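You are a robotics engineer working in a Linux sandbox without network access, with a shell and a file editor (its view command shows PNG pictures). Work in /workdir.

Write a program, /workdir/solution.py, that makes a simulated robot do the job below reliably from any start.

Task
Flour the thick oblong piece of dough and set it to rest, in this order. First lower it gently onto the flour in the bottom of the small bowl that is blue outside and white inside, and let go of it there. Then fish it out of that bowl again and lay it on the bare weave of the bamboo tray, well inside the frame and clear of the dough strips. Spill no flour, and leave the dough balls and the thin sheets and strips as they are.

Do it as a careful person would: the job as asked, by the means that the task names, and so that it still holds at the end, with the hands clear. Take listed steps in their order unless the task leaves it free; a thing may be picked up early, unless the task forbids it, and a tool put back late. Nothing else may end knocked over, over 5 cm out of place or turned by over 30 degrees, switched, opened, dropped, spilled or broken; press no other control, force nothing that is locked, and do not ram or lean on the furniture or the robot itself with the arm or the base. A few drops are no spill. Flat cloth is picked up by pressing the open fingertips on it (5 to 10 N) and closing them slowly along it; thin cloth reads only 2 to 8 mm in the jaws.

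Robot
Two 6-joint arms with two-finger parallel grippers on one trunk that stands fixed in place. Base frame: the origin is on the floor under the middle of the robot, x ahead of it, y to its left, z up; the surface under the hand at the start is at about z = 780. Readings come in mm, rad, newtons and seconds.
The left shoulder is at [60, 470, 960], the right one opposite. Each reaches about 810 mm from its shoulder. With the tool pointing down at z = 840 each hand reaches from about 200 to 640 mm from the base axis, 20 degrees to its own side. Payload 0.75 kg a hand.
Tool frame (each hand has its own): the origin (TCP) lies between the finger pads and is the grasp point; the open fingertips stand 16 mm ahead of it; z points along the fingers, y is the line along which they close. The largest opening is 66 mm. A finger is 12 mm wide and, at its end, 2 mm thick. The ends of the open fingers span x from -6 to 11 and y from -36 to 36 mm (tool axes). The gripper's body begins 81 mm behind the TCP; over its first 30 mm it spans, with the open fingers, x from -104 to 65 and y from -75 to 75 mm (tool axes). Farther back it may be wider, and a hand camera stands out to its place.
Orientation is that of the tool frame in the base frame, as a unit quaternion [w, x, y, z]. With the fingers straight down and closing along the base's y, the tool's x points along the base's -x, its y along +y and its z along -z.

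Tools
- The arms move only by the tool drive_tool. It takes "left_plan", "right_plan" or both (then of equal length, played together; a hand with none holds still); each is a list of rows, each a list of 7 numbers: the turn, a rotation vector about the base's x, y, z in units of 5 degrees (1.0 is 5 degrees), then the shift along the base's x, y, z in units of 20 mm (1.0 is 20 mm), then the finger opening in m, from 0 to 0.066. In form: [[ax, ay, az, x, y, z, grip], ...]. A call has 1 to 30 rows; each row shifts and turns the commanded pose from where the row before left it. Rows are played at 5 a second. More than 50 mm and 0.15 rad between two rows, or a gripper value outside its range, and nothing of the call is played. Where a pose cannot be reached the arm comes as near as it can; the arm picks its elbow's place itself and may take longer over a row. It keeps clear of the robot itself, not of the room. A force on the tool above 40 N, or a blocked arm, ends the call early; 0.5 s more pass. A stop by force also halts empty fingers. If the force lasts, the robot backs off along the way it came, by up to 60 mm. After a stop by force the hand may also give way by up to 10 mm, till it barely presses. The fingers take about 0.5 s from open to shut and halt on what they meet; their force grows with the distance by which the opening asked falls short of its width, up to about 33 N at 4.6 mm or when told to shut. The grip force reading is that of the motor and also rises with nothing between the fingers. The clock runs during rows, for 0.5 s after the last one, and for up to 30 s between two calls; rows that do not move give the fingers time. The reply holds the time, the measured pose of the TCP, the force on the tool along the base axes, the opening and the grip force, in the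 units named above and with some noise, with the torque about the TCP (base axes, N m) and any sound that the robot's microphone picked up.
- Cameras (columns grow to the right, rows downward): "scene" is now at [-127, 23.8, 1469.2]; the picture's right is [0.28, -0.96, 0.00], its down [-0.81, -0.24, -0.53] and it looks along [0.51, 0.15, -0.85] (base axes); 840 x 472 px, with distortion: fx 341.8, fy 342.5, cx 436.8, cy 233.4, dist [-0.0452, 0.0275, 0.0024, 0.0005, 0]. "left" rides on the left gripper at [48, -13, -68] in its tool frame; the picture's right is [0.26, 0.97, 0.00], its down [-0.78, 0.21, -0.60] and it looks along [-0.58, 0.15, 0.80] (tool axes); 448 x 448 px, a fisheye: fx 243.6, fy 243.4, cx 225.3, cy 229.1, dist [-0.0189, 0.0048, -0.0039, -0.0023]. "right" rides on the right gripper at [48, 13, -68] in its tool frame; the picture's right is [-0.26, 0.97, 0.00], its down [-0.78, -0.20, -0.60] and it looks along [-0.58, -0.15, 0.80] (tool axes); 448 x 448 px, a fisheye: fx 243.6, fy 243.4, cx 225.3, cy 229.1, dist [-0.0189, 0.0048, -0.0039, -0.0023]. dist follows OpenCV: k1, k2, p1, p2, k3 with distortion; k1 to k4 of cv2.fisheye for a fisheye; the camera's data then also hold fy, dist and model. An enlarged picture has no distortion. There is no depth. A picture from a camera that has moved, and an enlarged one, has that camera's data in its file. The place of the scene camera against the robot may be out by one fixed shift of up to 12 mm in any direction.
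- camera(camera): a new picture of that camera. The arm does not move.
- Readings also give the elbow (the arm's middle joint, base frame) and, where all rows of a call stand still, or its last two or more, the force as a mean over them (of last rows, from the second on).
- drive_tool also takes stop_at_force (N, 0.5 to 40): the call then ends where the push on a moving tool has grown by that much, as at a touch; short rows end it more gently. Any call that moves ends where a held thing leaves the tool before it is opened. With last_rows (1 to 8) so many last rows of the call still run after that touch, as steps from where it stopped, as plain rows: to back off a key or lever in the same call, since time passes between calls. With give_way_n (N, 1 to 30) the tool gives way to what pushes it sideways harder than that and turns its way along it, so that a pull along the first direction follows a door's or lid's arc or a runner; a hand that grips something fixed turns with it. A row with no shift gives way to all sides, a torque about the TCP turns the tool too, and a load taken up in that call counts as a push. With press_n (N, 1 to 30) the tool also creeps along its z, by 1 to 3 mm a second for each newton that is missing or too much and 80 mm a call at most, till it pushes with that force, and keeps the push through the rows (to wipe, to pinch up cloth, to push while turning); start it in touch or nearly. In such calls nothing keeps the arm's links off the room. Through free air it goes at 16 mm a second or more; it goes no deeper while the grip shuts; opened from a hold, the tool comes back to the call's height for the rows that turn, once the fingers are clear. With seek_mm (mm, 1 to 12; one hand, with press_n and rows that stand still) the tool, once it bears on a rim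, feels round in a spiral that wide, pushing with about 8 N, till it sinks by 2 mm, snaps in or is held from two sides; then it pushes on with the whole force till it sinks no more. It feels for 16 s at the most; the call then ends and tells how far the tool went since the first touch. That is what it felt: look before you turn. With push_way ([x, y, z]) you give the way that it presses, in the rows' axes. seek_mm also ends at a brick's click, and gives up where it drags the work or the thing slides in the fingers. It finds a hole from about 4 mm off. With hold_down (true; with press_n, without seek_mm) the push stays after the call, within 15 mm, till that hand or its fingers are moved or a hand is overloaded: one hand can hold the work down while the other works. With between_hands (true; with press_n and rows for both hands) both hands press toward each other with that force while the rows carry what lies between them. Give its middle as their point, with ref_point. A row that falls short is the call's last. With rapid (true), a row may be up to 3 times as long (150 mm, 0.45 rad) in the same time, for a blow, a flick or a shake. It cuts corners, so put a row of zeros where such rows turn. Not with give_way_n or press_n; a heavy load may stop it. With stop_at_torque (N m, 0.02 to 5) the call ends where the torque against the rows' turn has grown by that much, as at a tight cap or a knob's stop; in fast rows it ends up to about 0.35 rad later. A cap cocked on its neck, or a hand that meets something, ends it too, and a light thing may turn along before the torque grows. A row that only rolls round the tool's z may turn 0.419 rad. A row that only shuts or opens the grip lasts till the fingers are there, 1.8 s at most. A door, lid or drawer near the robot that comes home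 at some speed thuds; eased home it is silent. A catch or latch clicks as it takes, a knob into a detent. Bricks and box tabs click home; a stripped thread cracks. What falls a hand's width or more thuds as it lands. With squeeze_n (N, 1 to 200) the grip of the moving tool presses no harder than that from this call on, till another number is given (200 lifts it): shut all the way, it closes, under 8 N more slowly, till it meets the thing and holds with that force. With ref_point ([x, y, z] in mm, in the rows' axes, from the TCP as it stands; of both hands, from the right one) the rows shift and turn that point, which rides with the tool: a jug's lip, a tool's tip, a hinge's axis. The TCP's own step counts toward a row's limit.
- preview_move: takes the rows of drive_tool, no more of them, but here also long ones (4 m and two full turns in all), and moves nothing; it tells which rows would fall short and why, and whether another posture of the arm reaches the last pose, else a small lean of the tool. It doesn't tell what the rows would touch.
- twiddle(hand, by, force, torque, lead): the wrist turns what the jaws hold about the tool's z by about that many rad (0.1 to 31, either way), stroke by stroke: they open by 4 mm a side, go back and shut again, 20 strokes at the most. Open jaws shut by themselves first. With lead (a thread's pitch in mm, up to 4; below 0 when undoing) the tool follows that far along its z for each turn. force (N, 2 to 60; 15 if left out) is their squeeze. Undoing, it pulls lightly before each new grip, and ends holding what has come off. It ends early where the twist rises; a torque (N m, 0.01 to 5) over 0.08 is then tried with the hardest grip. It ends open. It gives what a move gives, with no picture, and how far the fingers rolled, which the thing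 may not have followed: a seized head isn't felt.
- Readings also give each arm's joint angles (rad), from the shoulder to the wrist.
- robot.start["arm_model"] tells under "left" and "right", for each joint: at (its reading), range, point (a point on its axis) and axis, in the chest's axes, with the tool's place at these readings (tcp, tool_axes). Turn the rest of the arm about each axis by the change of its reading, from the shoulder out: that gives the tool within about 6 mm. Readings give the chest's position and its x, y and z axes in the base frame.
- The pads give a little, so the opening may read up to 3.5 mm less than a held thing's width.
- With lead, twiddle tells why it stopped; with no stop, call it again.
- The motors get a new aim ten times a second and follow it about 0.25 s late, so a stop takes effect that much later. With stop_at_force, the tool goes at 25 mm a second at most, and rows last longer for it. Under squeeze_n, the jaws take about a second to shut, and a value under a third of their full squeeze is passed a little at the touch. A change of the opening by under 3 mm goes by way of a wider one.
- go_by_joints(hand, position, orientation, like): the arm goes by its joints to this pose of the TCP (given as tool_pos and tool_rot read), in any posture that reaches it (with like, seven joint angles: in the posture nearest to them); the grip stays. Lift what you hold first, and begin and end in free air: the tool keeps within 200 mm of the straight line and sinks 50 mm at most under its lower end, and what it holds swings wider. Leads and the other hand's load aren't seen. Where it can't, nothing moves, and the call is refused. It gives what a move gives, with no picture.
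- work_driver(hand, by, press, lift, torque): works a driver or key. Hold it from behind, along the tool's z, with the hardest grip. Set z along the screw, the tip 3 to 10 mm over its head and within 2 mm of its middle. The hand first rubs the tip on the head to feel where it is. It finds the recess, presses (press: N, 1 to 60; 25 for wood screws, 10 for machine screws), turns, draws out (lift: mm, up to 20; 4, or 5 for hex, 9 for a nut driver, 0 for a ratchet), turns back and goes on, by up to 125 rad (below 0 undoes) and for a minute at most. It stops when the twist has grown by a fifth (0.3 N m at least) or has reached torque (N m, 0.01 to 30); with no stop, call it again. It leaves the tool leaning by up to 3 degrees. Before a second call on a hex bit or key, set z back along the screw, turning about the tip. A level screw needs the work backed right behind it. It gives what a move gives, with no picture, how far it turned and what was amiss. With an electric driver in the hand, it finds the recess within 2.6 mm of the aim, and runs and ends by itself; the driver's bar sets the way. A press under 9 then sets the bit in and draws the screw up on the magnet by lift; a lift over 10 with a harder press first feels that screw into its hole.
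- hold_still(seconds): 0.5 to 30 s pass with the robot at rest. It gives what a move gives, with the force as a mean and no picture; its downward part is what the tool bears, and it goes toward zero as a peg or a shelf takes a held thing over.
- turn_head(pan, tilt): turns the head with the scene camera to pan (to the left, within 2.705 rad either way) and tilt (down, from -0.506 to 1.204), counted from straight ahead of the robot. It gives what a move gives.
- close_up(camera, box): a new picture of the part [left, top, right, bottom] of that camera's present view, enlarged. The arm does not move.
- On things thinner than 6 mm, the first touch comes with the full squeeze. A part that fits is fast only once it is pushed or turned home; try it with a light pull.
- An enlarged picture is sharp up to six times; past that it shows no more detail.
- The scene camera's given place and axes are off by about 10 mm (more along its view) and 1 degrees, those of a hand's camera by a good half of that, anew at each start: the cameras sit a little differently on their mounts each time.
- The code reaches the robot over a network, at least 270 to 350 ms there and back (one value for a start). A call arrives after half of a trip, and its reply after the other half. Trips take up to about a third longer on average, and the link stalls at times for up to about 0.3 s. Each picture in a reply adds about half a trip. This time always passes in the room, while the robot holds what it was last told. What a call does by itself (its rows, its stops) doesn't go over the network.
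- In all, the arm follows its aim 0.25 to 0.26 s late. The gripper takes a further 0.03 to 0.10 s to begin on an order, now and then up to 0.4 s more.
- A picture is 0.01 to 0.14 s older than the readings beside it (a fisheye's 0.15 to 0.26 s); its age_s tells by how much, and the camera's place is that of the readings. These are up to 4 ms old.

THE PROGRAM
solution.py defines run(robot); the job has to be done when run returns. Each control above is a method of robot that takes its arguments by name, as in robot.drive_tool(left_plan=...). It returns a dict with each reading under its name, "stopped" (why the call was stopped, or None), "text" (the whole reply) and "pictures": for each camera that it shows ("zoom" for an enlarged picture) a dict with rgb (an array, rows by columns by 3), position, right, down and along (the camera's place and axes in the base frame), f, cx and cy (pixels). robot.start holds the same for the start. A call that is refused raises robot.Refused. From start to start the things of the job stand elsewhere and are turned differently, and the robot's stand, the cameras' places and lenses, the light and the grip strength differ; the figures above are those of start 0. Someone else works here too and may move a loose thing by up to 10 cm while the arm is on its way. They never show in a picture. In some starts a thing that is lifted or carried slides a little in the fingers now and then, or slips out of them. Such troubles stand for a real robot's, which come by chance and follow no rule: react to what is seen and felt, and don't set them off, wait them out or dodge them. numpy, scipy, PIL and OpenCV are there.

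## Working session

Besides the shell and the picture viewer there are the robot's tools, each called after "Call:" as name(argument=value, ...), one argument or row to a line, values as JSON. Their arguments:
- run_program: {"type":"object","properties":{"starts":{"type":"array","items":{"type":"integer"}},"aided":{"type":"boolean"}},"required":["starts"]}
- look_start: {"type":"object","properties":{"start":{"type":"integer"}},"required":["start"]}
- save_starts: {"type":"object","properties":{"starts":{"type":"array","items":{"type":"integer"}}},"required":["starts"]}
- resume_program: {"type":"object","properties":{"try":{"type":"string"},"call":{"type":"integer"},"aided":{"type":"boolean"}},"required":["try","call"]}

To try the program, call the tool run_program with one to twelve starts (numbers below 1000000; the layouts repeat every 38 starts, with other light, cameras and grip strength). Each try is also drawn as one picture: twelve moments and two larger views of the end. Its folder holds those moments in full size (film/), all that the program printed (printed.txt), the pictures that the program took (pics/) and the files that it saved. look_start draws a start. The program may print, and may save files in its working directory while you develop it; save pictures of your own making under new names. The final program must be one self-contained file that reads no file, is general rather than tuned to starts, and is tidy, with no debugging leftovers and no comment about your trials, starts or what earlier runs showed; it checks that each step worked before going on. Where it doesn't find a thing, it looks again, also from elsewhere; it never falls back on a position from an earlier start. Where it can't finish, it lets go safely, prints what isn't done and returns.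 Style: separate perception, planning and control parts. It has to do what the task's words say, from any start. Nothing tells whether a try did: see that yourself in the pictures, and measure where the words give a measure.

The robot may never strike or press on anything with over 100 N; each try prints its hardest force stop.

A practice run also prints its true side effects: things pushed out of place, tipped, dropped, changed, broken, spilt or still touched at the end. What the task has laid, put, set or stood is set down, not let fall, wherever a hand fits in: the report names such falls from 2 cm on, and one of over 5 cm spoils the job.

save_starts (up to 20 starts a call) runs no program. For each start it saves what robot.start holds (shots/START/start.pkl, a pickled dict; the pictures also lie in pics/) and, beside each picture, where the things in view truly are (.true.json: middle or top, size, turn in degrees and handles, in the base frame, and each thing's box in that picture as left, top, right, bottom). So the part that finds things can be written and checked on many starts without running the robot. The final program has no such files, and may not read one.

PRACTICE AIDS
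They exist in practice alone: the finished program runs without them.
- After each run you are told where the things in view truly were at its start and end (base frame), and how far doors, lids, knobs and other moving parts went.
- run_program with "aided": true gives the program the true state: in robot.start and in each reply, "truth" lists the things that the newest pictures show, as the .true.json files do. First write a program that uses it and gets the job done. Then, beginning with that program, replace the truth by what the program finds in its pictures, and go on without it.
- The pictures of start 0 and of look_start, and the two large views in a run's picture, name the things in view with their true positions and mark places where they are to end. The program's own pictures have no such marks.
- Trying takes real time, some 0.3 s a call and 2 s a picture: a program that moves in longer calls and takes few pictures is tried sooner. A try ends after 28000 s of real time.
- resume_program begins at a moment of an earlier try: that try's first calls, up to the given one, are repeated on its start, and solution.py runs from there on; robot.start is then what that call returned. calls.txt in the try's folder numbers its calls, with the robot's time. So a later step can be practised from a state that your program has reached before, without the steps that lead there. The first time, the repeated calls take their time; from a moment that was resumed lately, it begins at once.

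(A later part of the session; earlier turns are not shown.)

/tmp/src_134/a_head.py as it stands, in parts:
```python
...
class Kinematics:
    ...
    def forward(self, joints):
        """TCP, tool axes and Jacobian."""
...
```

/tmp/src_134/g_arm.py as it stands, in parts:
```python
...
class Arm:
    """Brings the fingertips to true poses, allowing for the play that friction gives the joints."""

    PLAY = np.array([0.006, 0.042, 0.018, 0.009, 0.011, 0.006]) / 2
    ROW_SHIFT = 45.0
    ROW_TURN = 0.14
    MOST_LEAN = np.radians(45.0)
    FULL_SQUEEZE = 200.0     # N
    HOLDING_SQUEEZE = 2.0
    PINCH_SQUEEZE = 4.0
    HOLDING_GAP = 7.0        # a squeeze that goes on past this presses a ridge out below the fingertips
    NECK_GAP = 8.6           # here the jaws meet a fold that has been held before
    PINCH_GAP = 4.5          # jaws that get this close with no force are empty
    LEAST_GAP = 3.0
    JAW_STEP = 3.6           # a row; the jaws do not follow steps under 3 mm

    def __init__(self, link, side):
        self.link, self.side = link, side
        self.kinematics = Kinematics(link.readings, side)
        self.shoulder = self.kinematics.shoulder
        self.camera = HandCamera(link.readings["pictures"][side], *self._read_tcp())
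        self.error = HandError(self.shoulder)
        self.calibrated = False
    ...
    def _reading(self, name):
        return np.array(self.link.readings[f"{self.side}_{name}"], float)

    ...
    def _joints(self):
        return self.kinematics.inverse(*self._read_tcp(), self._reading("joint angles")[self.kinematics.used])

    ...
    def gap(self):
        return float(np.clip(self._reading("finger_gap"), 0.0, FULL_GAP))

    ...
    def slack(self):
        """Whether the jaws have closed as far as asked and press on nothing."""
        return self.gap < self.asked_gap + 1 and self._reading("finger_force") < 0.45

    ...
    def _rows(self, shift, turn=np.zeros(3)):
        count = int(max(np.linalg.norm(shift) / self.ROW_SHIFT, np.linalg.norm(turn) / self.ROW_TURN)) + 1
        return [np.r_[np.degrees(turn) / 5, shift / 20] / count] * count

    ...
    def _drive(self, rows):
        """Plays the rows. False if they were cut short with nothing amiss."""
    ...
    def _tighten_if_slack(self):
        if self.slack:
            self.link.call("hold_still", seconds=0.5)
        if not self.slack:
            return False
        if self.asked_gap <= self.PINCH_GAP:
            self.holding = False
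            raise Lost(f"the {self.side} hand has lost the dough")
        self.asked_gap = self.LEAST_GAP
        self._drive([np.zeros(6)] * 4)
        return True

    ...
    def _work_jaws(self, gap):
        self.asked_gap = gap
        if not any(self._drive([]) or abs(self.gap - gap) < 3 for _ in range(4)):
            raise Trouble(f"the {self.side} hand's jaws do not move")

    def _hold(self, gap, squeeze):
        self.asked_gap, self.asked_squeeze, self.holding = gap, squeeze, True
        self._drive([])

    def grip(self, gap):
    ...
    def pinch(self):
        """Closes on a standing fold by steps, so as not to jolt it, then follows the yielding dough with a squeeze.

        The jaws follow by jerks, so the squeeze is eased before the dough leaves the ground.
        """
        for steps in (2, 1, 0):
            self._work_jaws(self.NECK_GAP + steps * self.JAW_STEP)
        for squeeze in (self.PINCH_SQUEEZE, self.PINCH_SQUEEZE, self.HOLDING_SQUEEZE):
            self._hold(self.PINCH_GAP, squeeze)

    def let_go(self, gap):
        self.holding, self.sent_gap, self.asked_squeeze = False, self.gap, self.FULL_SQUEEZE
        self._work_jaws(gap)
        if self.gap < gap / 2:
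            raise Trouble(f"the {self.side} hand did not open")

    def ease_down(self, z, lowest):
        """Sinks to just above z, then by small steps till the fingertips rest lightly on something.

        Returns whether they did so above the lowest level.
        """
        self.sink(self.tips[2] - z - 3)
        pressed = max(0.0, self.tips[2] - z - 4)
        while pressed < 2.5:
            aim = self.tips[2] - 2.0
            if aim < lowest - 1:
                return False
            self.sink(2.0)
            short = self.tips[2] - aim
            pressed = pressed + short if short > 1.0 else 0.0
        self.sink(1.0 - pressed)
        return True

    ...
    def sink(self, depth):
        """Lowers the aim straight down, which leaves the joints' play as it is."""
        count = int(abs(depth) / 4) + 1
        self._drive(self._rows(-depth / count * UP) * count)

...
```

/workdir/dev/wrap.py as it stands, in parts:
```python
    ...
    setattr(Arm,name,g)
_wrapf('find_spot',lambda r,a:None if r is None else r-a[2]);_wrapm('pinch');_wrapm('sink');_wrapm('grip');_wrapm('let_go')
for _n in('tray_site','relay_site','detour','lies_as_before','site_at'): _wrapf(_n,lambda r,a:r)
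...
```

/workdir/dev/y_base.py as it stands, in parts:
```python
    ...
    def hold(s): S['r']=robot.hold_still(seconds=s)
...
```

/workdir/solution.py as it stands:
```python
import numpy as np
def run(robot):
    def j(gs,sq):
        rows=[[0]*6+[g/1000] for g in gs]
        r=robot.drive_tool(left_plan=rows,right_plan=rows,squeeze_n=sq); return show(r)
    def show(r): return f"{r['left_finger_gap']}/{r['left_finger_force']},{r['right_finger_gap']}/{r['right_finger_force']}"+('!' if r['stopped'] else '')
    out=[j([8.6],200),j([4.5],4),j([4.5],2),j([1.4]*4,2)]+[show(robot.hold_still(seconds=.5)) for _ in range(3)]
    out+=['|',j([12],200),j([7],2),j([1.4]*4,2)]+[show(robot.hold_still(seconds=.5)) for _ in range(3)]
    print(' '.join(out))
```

Call:
run_program(
  starts=[1027,1035,1039],
  aided=true,
)

```text
start 1027: the program ran to its end; ended at 18 s after 13 calls; force stops 0; side effects: none; picture: runs/151_start1027/film.png
truly, at the start (base frame, mm): flattened dough piece middle [427.0, -215.0, 784.0]; cereal bowl middle [280.0, 116.0, 814.0], turned -58.0 degrees; bamboo tray middle [742.0, 454.0, 796.0], turned 89.0 degrees; floury dough bowl middle [608.0, 58.0, 827.0], turned -90.0 degrees; dough lump middle [616.0, 74.0, 827.0]; purple spatula middle [522.0, -296.0, 784.0], turned -151.0 degrees; rested dough strip middle [609.0, 483.0, 791.0], its own corners [[688.0, 466.0, 790.0], [688.0, 493.0, 791.0], [531.0, 499.0, 791.0], [530.0, 472.0, 791.0]], 100% lying open; rested dough strip middle [621.0, 520.0, 791.0], its own corners [[709.0, 504.0, 790.0], [709.0, 535.0, 791.0], [532.0, 536.0, 791.0], [533.0, 505.0, 791.0]], 100% lying open; rested dough strip middle [606.0, 559.0, 791.0], its own corners [[681.0, 544.0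, 790.0], [681.0, 570.0, 790.0], [532.0, 573.0, 790.0], [532.0, 547.0, 790.0]], 100% lying open
truly, at the end (base frame, mm): flattened dough piece middle [427.0, -215.0, 784.0]; cereal bowl middle [280.0, 116.0, 814.0], turned -58.0 degrees; bamboo tray middle [742.0, 454.0, 796.0], turned 89.0 degrees; floury dough bowl middle [608.0, 58.0, 827.0], turned -90.0 degrees; dough lump middle [616.0, 74.0, 827.0]; purple spatula middle [522.0, -296.0, 784.0], turned -151.0 degrees; rested dough strip middle [609.0, 483.0, 791.0], its own corners [[688.0, 466.0, 790.0], [688.0, 493.0, 791.0], [531.0, 499.0, 791.0], [530.0, 472.0, 791.0]], 100% lying open; rested dough strip middle [621.0, 520.0, 791.0], its own corners [[709.0, 504.0, 790.0], [709.0, 535.0, 791.0], [532.0, 536.0, 791.0], [533.0, 505.0, 791.0]], 100% lying open; rested dough strip middle [606.0, 559.0, 791.0], its own corners [[681.0, 544.0, 790.0], [681.0, 570.0, 790.0], [532.0, 573.0, 790.0], [532.0, 547.0, 790.0]], 100% lying open
8.3/0.1,8.5/0.1 4.1/0.0,3.6/0.1 4.1/0.0,3.6/0.0 2.2/0.1,1.8/0.0 2.2/0.1,1.8/0.0 2.2/0.1,1.8/0.0 2.2/0.0,1.8/0.0 | 12.2/0.0,11.8/0.0 5.9/0.0,8.2/0.0 1.4/0.0,0.0/0.0 1.4/0.1,0.0/0.1 1.4/0.1,0.0/0.0 1.4/0.0,0.0/0.1

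start 1035: the program ran to its end; ended at 19 s after 13 calls; force stops 0; side effects: none; picture: runs/151_start1035/film.png
truly, at the start (base frame, mm): flattened dough piece middle [427.0, -265.0, 784.0]; cereal bowl middle [322.0, 58.0, 814.0], turned -89.0 degrees; bamboo tray middle [730.0, 373.0, 796.0], turned -90.0 degrees; floury dough bowl middle [608.0, 8.0, 827.0], turned -90.0 degrees; dough lump middle [616.0, 24.0, 827.0]; purple spatula middle [522.0, -346.0, 784.0], turned -151.0 degrees
truly, at the end (base frame, mm): flattened dough piece middle [427.0, -265.0, 784.0]; cereal bowl middle [322.0, 58.0, 814.0], turned -89.0 degrees; bamboo tray middle [730.0, 373.0, 796.0], turned -90.0 degrees; floury dough bowl middle [608.0, 8.0, 827.0], turned -90.0 degrees; dough lump middle [616.0, 24.0, 827.0]; purple spatula middle [522.0, -346.0, 784.0], turned -151.0 degrees
8.7/0.2,9.0/0.1 4.4/0.1,4.0/0.1 4.4/0.0,4.0/0.0 2.2/0.0,2.0/0.0 2.2/0.1,2.0/0.1 2.2/0.0,2.0/0.0 2.2/0.0,2.0/0.1 | 12.1/0.0,12.0/0.2 7.9/0.1,7.2/0.1 0.0/0.0,2.0/0.0 0.0/0.1,2.0/0.0 0.0/0.1,2.0/0.0 0.0/0.0,2.0/0.0

start 1039: the program ran to its end; ended at 18 s after 13 calls; force stops 0; side effects: none; picture: runs/151_start1039/film.png
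truly, at the start (base frame, mm): flattened dough piece middle [477.0, -265.0, 784.0]; cereal bowl middle [412.0, -47.0, 814.0], turned 131.0 degrees; bamboo tray middle [780.0, 373.0, 796.0], turned -90.0 degrees; floury dough bowl middle [658.0, 8.0, 827.0], turned -90.0 degrees; dough lump middle [666.0, 24.0, 827.0]; purple spatula middle [572.0, -346.0, 784.0], turned -151.0 degrees
truly, at the end (base frame, mm): flattened dough piece middle [477.0, -265.0, 784.0]; cereal bowl middle [412.0, -47.0, 814.0], turned 131.0 degrees; bamboo tray middle [780.0, 373.0, 796.0], turned -90.0 degrees; floury dough bowl middle [658.0, 8.0, 827.0], turned -90.0 degrees; dough lump middle [666.0, 24.0, 827.0]; purple spatula middle [572.0, -346.0, 784.0], turned -151.0 degrees
7.8/0.1,7.5/0.1 4.1/0.0,5.1/0.0 4.1/0.1,5.1/0.0 1.9/0.0,2.0/0.1 1.9/0.1,2.0/0.1 1.9/0.1,2.0/0.2 1.9/0.1,2.0/0.0 | 11.8/0.1,12.0/0.0 8.1/0.0,5.7/0.1 0.0/0.0,2.0/0.1 0.0/0.2,2.0/0.0 0.0/0.1,2.0/0.0 0.0/0.0,2.0/0.1
```

```bash
cd /workdir && python - <<'E'
p='src/g_arm.py'; s=open(p).read()
def rep(a,b):
    global s
    assert s.count(a)==1,a
    s=s.replace(a,b)
rep('''    PINCH_SQUEEZE = 4.0
''','''    PINCH_SQUEEZE = 4.0
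    FIRM_HOLD = 1.7          # a thin fold that is held with less works loose
''')
rep('''    PINCH_GAP = 4.5          # jaws that get this close with no force are empty
    LEAST_GAP = 3.0
''','''    PINCH_GAP = 4.5
    LEAST_GAP = 1.4          # jaws that get this close with no force are empty
''')
rep("self.gap < self.asked_gap + 1 and","self.gap < self.asked_gap + 2 and")
rep("if self.asked_gap <= self.PINCH_GAP:","if self.asked_gap <= self.LEAST_GAP:")
rep('''        self.asked_gap, self.asked_squeeze, self.holding = gap, squeeze, True
        self._drive([])
''','''        self.asked_gap, self.asked_squeeze, self.holding = min(gap, self.asked_gap), squeeze, True
        self._drive([])
        return self._reading("finger_force")
''')
rep('''        The jaws follow by jerks, so the squeeze is eased before the dough leaves the ground.
''','''        The jaws follow by jerks, so the squeeze is eased, and a weak hold tightened, before the dough is lifted.
''')
rep('''        for squeeze in (self.PINCH_SQUEEZE, self.PINCH_SQUEEZE, self.HOLDING_SQUEEZE):
            self._hold(self.PINCH_GAP, squeeze)
''','''        for gap in (self.PINCH_GAP, self.LEAST_GAP):
            self._hold(gap, self.PINCH_SQUEEZE)
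            forces = [self._hold(gap, squeeze) for squeeze in (self.PINCH_SQUEEZE, self.HOLDING_SQUEEZE)]
            if np.mean(forces) > self.FIRM_HOLD:
                break
''')
rep("self.sink(1.0 - pressed)","self.sink(-pressed - 1.0)")
open(p,'w').write(s)
E
sed -n 14,100p runs/135_start1035/calls.txt | tr '\n' ';'; cat runs/135_start1035/printed.txt
```

```text
14 38.6 s drive_tool;15 39.7 s drive_tool;16 43.8 s drive_tool;17 44.1 s close_up;18 48.8 s drive_tool;19 49.2 s camera;20 51.0 s drive_tool;21 51.3 s camera;22 53.4 s drive_tool;23 53.7 s camera;24 55.2 s drive_tool;25 55.6 s camera;26 57.6 s drive_tool;27 57.9 s camera;28 59.6 s drive_tool;29 60.6 s drive_tool;30 61.7 s drive_tool;31 62.8 s drive_tool;32 63.9 s drive_tool;33 65.1 s drive_tool;34 69.0 s drive_tool;35 70.1 s drive_tool;36 72.9 s drive_tool;37 74.5 s hold_still;38 75.8 s hold_still;39 77.4 s drive_tool;40 78.8 s hold_still;41 81.5 s drive_tool;42 83.5 s drive_tool;43 87.8 s drive_tool;44 88.1 s close_up;45 92.9 s drive_tool;46 93.2 s camera;47 95.1 s drive_tool;48 95.4 s camera;49 97.5 s drive_tool;50 97.9 s camera;51 99.7 s drive_tool;52 100.1 s camera;53 102.9 s drive_tool;54 104.4 s drive_tool;55 105.4 s drive_tool;56 106.5 s drive_tool;57 107.5 s drive_tool;58 108.6 s drive_tool;59 109.7 s drive_tool;60 112.2 s drive_tool;61 113.8 s drive_tool;62 114.9 s drive_tool;63 116.2 s hold_still;64 118.3 s drive_tool;65 120.2 s drive_tool;66 123.3 s drive_tool;67 126.8 s drive_tool;68 127.2 s camera;69 128.6 s drive_tool;70 128.9 s camera;71 130.4 s drive_tool;72 130.8 s camera;73 133.0 s drive_tool;74 134.4 s hold_still;75 135.8 s hold_still;76 137.4 s drive_tool;77 138.7 s hold_still;78 141.6 s drive_tool;79 143.5 s drive_tool;80 147.8 s drive_tool;81 148.1 s close_up;82 152.3 s drive_tool;83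 152.7 s camera;84 156.4 s drive_tool;85 156.8 s camera;86 160.9 s drive_tool;87 161.2 s camera;88 164.6 s drive_tool;89 165.0 s camera;90 173.0 s drive_tool;91 176.4 s drive_tool;92 176.8 s close_up;93 181.8 s drive_tool;94 182.1 s camera;95 182.7 s close_up;96 184.3 s drive_tool;97 184.6 s camera;98 185.2 s close_up;99 187.2 s drive_tool;100 189.1 s drive_tool;Looking again, since the right hand has lost the dough.
Looking again, since the right hand has lost the dough.
Done: the floured dough rests on the tray's bare weave.
```

```bash
cd /workdir/dev && python hx.py right "j([7],2)"
```

```text
(no output)
```

Call:
resume_program(
  try="135_start1035",
  call=34,
  aided=true,
)

```text
start 1035: the program ran to its end; ended at 89 s after 12 calls; force stops 0; side effects: none; picture: runs/152_start1035/film.png
truly, at the start (base frame, mm): flattened dough piece middle [427.0, -265.0, 784.0]; cereal bowl middle [322.0, 58.0, 814.0], turned -89.0 degrees; bamboo tray middle [730.0, 373.0, 796.0], turned -90.0 degrees; floury dough bowl middle [608.0, 8.0, 827.0], turned -90.0 degrees; dough lump middle [616.0, 24.0, 827.0]; purple spatula middle [522.0, -346.0, 784.0], turned -151.0 degrees
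truly, at the end (base frame, mm): flattened dough piece middle [419.0, -266.0, 788.0]; cereal bowl middle [322.0, 58.0, 814.0], turned -89.0 degrees; bamboo tray middle [730.0, 373.0, 796.0], turned -90.0 degrees; purple spatula middle [522.0, -346.0, 784.0], turned -151.0 degrees; dough sheet middle [676.0, -335.0, 782.0]; pasta machine crank middle [503.0, -545.0, 871.0], turned to -0.0 degrees (shut 0.0, open 360.0); floury dough bowl middle [608.0, 8.0, 827.0], turned -90.0 degrees; dough sheet middle [740.0, -335.0, 782.0]; dough lump middle [616.0, 24.0, 827.0]; plain roller middle [566.0, -598.0, 880.0], turned to -0.0 degrees (shut 0.0, open 360.0); dough sheet middle [804.0, -326.0, 782.0]; thickness dial middle [668.0, -586.0, 880.0], turned to 45.0 degrees (shut 0.0, open 270.0); right wide noodle roller middle [562.0, -666.0, 887.0], turned to 0.0 degrees (shut 0.0, open 360.0)
truly, parts that move: pasta machine crank turns from 0 (shut) to 360 (open) degrees: -0 at the start, -0 to -0 on the way, -0 at the end; thickness dial turns from 0 (shut) to 270 (open) degrees: 45 at the start, 45 to 45 on the way, 45 at the end; plain roller turns from 0 (shut) to 360 (open) degrees: -0 at the start, -0 to -0 on the way, -0 at the end; right wide noodle roller turns from 0 (shut) to 360 (open) degrees: 0 at the start, 0 to 0 on the way, 0 at the end
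j7.0:15.4/3.7 z780[-1, -11, -8] mv:11.4/0.2STOP mv:5.8/0.0 z826[3, -5, -54] mv:5.8/0.0 mv:5.8/0.0 mv:5.8/0.0 mv:5.8/0.0 mv:5.8/0.2 mv:5.8/0.0 z842[-2, -6, -70]
```

```bash
cd /workdir/dev && python hx.py right "j([7],4); j([7],4); j([7],2)"
```

```text
(no output)
```

Call:
resume_program(
  try="135_start1035",
  call=34,
  aided=true,
)

```text
start 1035: the program ran to its end; ended at 91 s after 14 calls; force stops 0; side effects: dough piece is still touched; picture: runs/153_start1035/film.png
truly, at the start (base frame, mm): flattened dough piece middle [427.0, -265.0, 784.0]; cereal bowl middle [322.0, 58.0, 814.0], turned -89.0 degrees; bamboo tray middle [730.0, 373.0, 796.0], turned -90.0 degrees; floury dough bowl middle [608.0, 8.0, 827.0], turned -90.0 degrees; dough lump middle [616.0, 24.0, 827.0]; purple spatula middle [522.0, -346.0, 784.0], turned -151.0 degrees
truly, at the end (base frame, mm): flattened dough piece middle [424.0, -266.0, 862.0]; cereal bowl middle [322.0, 58.0, 814.0], turned -89.0 degrees; bamboo tray middle [730.0, 373.0, 796.0], turned -90.0 degrees; purple spatula middle [522.0, -346.0, 784.0], turned -151.0 degrees; dough sheet middle [676.0, -335.0, 782.0]; pasta machine crank middle [503.0, -545.0, 871.0], turned to -0.0 degrees (shut 0.0, open 360.0); floury dough bowl middle [608.0, 8.0, 827.0], turned -90.0 degrees; dough sheet middle [740.0, -335.0, 782.0]; dough lump middle [616.0, 24.0, 827.0]; plain roller middle [566.0, -598.0, 880.0], turned to -0.0 degrees (shut 0.0, open 360.0); dough sheet middle [804.0, -326.0, 782.0]; right wide noodle roller middle [562.0, -666.0, 887.0], turned to 0.0 degrees (shut 0.0, open 360.0)
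truly, parts that move: pasta machine crank turns from 0 (shut) to 360 (open) degrees: -0 at the start, -0 to -0 on the way, -0 at the end; plain roller turns from 0 (shut) to 360 (open) degrees: -0 at the start, -0 to -0 on the way, -0 at the end; thickness dial turns from 0 (shut) to 270 (open) degrees: 45 at the start, 45 to 45 on the way, 45 at the end; right wide noodle roller turns from 0 (shut) to 360 (open) degrees: 0 at the start, 0 to 0 on the way, 0 at the end
j7.0:15.4/3.7 j7.0:15.5/3.7 j7.0:15.4/2.3 z780[-2, -11, -8] mv:14.7/0.8 mv:14.7/0.8 z837[-2, -11, -9] mv:14.6/0.7 mv:14.6/0.6 mv:14.6/0.0 mv:14.6/1.0 mv:14.6/1.0 mv:14.6/0.5 z857[-1, -9, -11]
```

Call:
resume_program(
  try="135_start1035",
  call=60,
  aided=true,
)

```text
start 1035: the program ran to its end; ended at 134 s after 14 calls; force stops 0; side effects: dough piece is still touched; picture: runs/154_start1035/film.png
truly, at the start (base frame, mm): flattened dough piece middle [427.0, -265.0, 784.0]; cereal bowl middle [322.0, 58.0, 814.0], turned -89.0 degrees; bamboo tray middle [730.0, 373.0, 796.0], turned -90.0 degrees; floury dough bowl middle [608.0, 8.0, 827.0], turned -90.0 degrees; dough lump middle [616.0, 24.0, 827.0]; purple spatula middle [522.0, -346.0, 784.0], turned -151.0 degrees
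truly, at the end (base frame, mm): flattened dough piece middle [423.0, -267.0, 860.0]; cereal bowl middle [322.0, 58.0, 814.0], turned -89.0 degrees; bamboo tray middle [730.0, 373.0, 796.0], turned -90.0 degrees; purple spatula middle [522.0, -346.0, 784.0], turned -151.0 degrees; dough sheet middle [676.0, -335.0, 782.0]; pasta machine crank middle [503.0, -545.0, 871.0], turned to -0.0 degrees (shut 0.0, open 360.0); floury dough bowl middle [608.0, 8.0, 827.0], turned -90.0 degrees; dough sheet middle [740.0, -335.0, 782.0]; dough lump middle [616.0, 24.0, 827.0]; plain roller middle [566.0, -598.0, 880.0], turned to -0.0 degrees (shut 0.0, open 360.0); dough sheet middle [804.0, -326.0, 782.0]; right wide noodle roller middle [562.0, -666.0, 887.0], turned to 0.0 degrees (shut 0.0, open 360.0)
truly, parts that move: pasta machine crank turns from 0 (shut) to 360 (open) degrees: -0 at the start, -0 to -0 on the way, -0 at the end; thickness dial turns from 0 (shut) to 270 (open) degrees: 45 at the start, 45 to 45 on the way, 45 at the end; plain roller turns from 0 (shut) to 360 (open) degrees: -0 at the start, -0 to -0 on the way, -0 at the end; right wide noodle roller turns from 0 (shut) to 360 (open) degrees: 0 at the start, 0 to 0 on the way, 0 at the end
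j7.0:12.2/4.6 j7.0:12.0/4.5 j7.0:6.7/12.9 z780[0, -11, -8] mv:7.3/1.6 mv:7.3/1.0 z838[0, -10, -9] mv:7.3/1.4 mv:7.3/1.2 mv:7.3/1.5 mv:7.3/1.4 mv:7.3/1.5 mv:7.3/1.3 z854[0, -10, -10]
```

```bash
cd /workdir/dev && python hx.py right "g=14 if robot.start['t']<100 else 11; j([g]*3,d=(0,0,11)); j([7],4); j([7],4); j([7],2)"
```

```text
(no output)
```

Call:
resume_program(
  try="135_start1035",
  call=34,
  aided=true,
)

```text
start 1035: the program ran to its end; ended at 93 s after 15 calls; force stops 0; side effects: dough piece is still touched; picture: runs/155_start1035/film.png
truly, at the start (base frame, mm): flattened dough piece middle [427.0, -265.0, 784.0]; cereal bowl middle [322.0, 58.0, 814.0], turned -89.0 degrees; bamboo tray middle [730.0, 373.0, 796.0], turned -90.0 degrees; floury dough bowl middle [608.0, 8.0, 827.0], turned -90.0 degrees; dough lump middle [616.0, 24.0, 827.0]; purple spatula middle [522.0, -346.0, 784.0], turned -151.0 degrees
truly, at the end (base frame, mm): flattened dough piece middle [423.0, -269.0, 867.0]; cereal bowl middle [322.0, 58.0, 814.0], turned -89.0 degrees; bamboo tray middle [730.0, 373.0, 796.0], turned -90.0 degrees; purple spatula middle [522.0, -346.0, 784.0], turned -151.0 degrees; dough sheet middle [676.0, -335.0, 782.0]; pasta machine crank middle [503.0, -545.0, 871.0], turned to -0.0 degrees (shut 0.0, open 360.0); floury dough bowl middle [608.0, 8.0, 827.0], turned -90.0 degrees; dough sheet middle [740.0, -335.0, 782.0]; dough lump middle [616.0, 24.0, 827.0]; plain roller middle [566.0, -598.0, 880.0], turned to -0.0 degrees (shut 0.0, open 360.0); dough sheet middle [804.0, -326.0, 782.0]; right wide noodle roller middle [562.0, -666.0, 887.0], turned to 0.0 degrees (shut 0.0, open 360.0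)
truly, parts that move: pasta machine crank turns from 0 (shut) to 360 (open) degrees: -0 at the start, -0 to -0 on the way, -0 at the end; plain roller turns from 0 (shut) to 360 (open) degrees: -0 at the start, -0 to -0 on the way, -0 at the end; thickness dial turns from 0 (shut) to 270 (open) degrees: 45 at the start, 45 to 45 on the way, 45 at the end; right wide noodle roller turns from 0 (shut) to 360 (open) degrees: 0 at the start, 0 to 0 on the way, 0 at the end
mv:14.1/1.2 j7.0:10.6/2.6STOP j7.0:6.9/3.2 j7.0:6.8/3.0 z780[-1, -11, -8] mv:6.5/2.7 mv:6.4/2.6 z844[-1, -10, -9] mv:6.4/2.8 mv:6.4/2.5 mv:6.4/2.8 mv:6.4/2.5 mv:6.4/2.5 mv:6.4/2.7 z861[0, -10, -10]
```

Call:
resume_program(
  try="135_start1035",
  call=60,
  aided=true,
)

```text
start 1035: the program ran to its end; ended at 135 s after 15 calls; force stops 0; side effects: dough piece is still touched; picture: runs/156_start1035/film.png
truly, at the start (base frame, mm): flattened dough piece middle [427.0, -265.0, 784.0]; cereal bowl middle [322.0, 58.0, 814.0], turned -89.0 degrees; bamboo tray middle [730.0, 373.0, 796.0], turned -90.0 degrees; floury dough bowl middle [608.0, 8.0, 827.0], turned -90.0 degrees; dough lump middle [616.0, 24.0, 827.0]; purple spatula middle [522.0, -346.0, 784.0], turned -151.0 degrees
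truly, at the end (base frame, mm): flattened dough piece middle [423.0, -186.0, 859.0]; cereal bowl middle [322.0, 58.0, 814.0], turned -89.0 degrees; bamboo tray middle [730.0, 373.0, 796.0], turned -90.0 degrees; purple spatula middle [522.0, -346.0, 784.0], turned -151.0 degrees; floury dough bowl middle [608.0, 8.0, 827.0], turned -90.0 degrees; dough lump middle [616.0, 24.0, 827.0]; dough sheet middle [676.0, -335.0, 782.0]; dough sheet middle [740.0, -335.0, 782.0]; pasta machine crank middle [503.0, -545.0, 871.0], turned to -0.0 degrees (shut 0.0, open 360.0); dough sheet middle [804.0, -326.0, 782.0]; dough ball middle [811.0, 7.0, 797.0]; dough ball middle [864.0, -143.0, 795.0]
truly, parts that move: pasta machine crank turns from 0 (shut) to 360 (open) degrees: -0 at the start, -0 to -0 on the way, -0 at the end; plain roller turns from 0 (shut) to 360 (open) degrees: -0 at the start, -0 to -0 on the way, -0 at the end; thickness dial turns from 0 (shut) to 270 (open) degrees: 45 at the start, 45 to 45 on the way, 45 at the end
mv:11.1/0.5STOP j7.0:7.6/2.9 j7.0:7.2/2.1 j7.0:7.1/2.3 z780[0, -11, -8] mv:7.1/2.6 mv:7.1/2.6 z844[0, -10, -10] mv:7.1/2.2STOP mv:7.3/2.3 mv:7.3/2.7 mv:7.3/2.3 mv:7.3/2.2 mv:7.3/2.4 z853[1, -9, -10]
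```

```bash
cd /workdir && python - <<'E'
p='src/g_arm.py'; s=open(p).read()
a=s.index('    def _hold(self, gap, squeeze):'); b=s.index('    def let_go(self, gap):')
s=s[:a]+'''    def _squeeze(self, gap):
        """Follows the yielding dough towards the gap. Returns the force of the hold.

        The jaws follow by jerks, so the squeeze is eased before the dough leaves the ground.
        """
        self.asked_gap, self.holding, forces = gap, True, []
        for squeeze in (self.PINCH_SQUEEZE, self.PINCH_SQUEEZE, self.HOLDING_SQUEEZE):
            self.asked_squeeze = squeeze
            self._drive([])
            forces.append(self._reading("finger_force"))
        return np.mean(forces[1:])

    def grip(self, gap):
        """Slides the fingers together to the gap and holds the fold that this raises."""
        self._work_jaws(gap)
        self._squeeze(self.HOLDING_GAP)

    def pinch(self):
        """Closes on a standing fold by steps, so as not to jolt it, and more closely if the hold is weak."""
        for steps in (2, 1, 0):
            self._work_jaws(self.NECK_GAP + steps * self.JAW_STEP)
        if self._squeeze(self.PINCH_GAP) < self.FIRM_HOLD:
            self._squeeze(self.LEAST_GAP)

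'''+s[b:]
def rep(a,b):
    global s
    assert s.count(a)==1,a
    s=s.replace(a,b)
rep('''        self.sink(-pressed - 1.0)
        return True
''','''        self.sink(-pressed)
        self._relax()
        return True

    def _relax(self):
        """Takes each joint's aim back to where the joint is, so that the hand stays put and presses on nothing."""
        ahead = self.kinematics.forward(self._joints())[2] @ self.lead
        self.lead = np.zeros(6)
        self._drive(self._rows(-ahead[:3], -ahead[3:] / self.kinematics.LEVER))
''')
open(p,'w').write(s)
E
sed -i "s/_wrapm('pinch');/_wrapm('pinch');_wrapm('_relax');/" dev/wrap.py && dev/build.sh && cd dev && timeout 500 python mock.py "none slip1 slip2" 2>&1 | tail -8 | cut -c1-200
```

```text
1444 solution.py
  picked right [0.6 0.6 5. ]
  released at [299.  88. 799.] fall 11 bowl off 2
  picked left [ 0.9  2.8 14.7]
  EVENT slip2
  released at [354. 286. 859.] fall 79 bowl off 203
  picked left [ 0.9 -0.5  4.2]
  released at [624. 380. 793.] fall 4 bowl off 435
Looking again, since the left hand has lost the dough. | Done: the floured dough rests on the tray's bare weave. | 125 | calls
```

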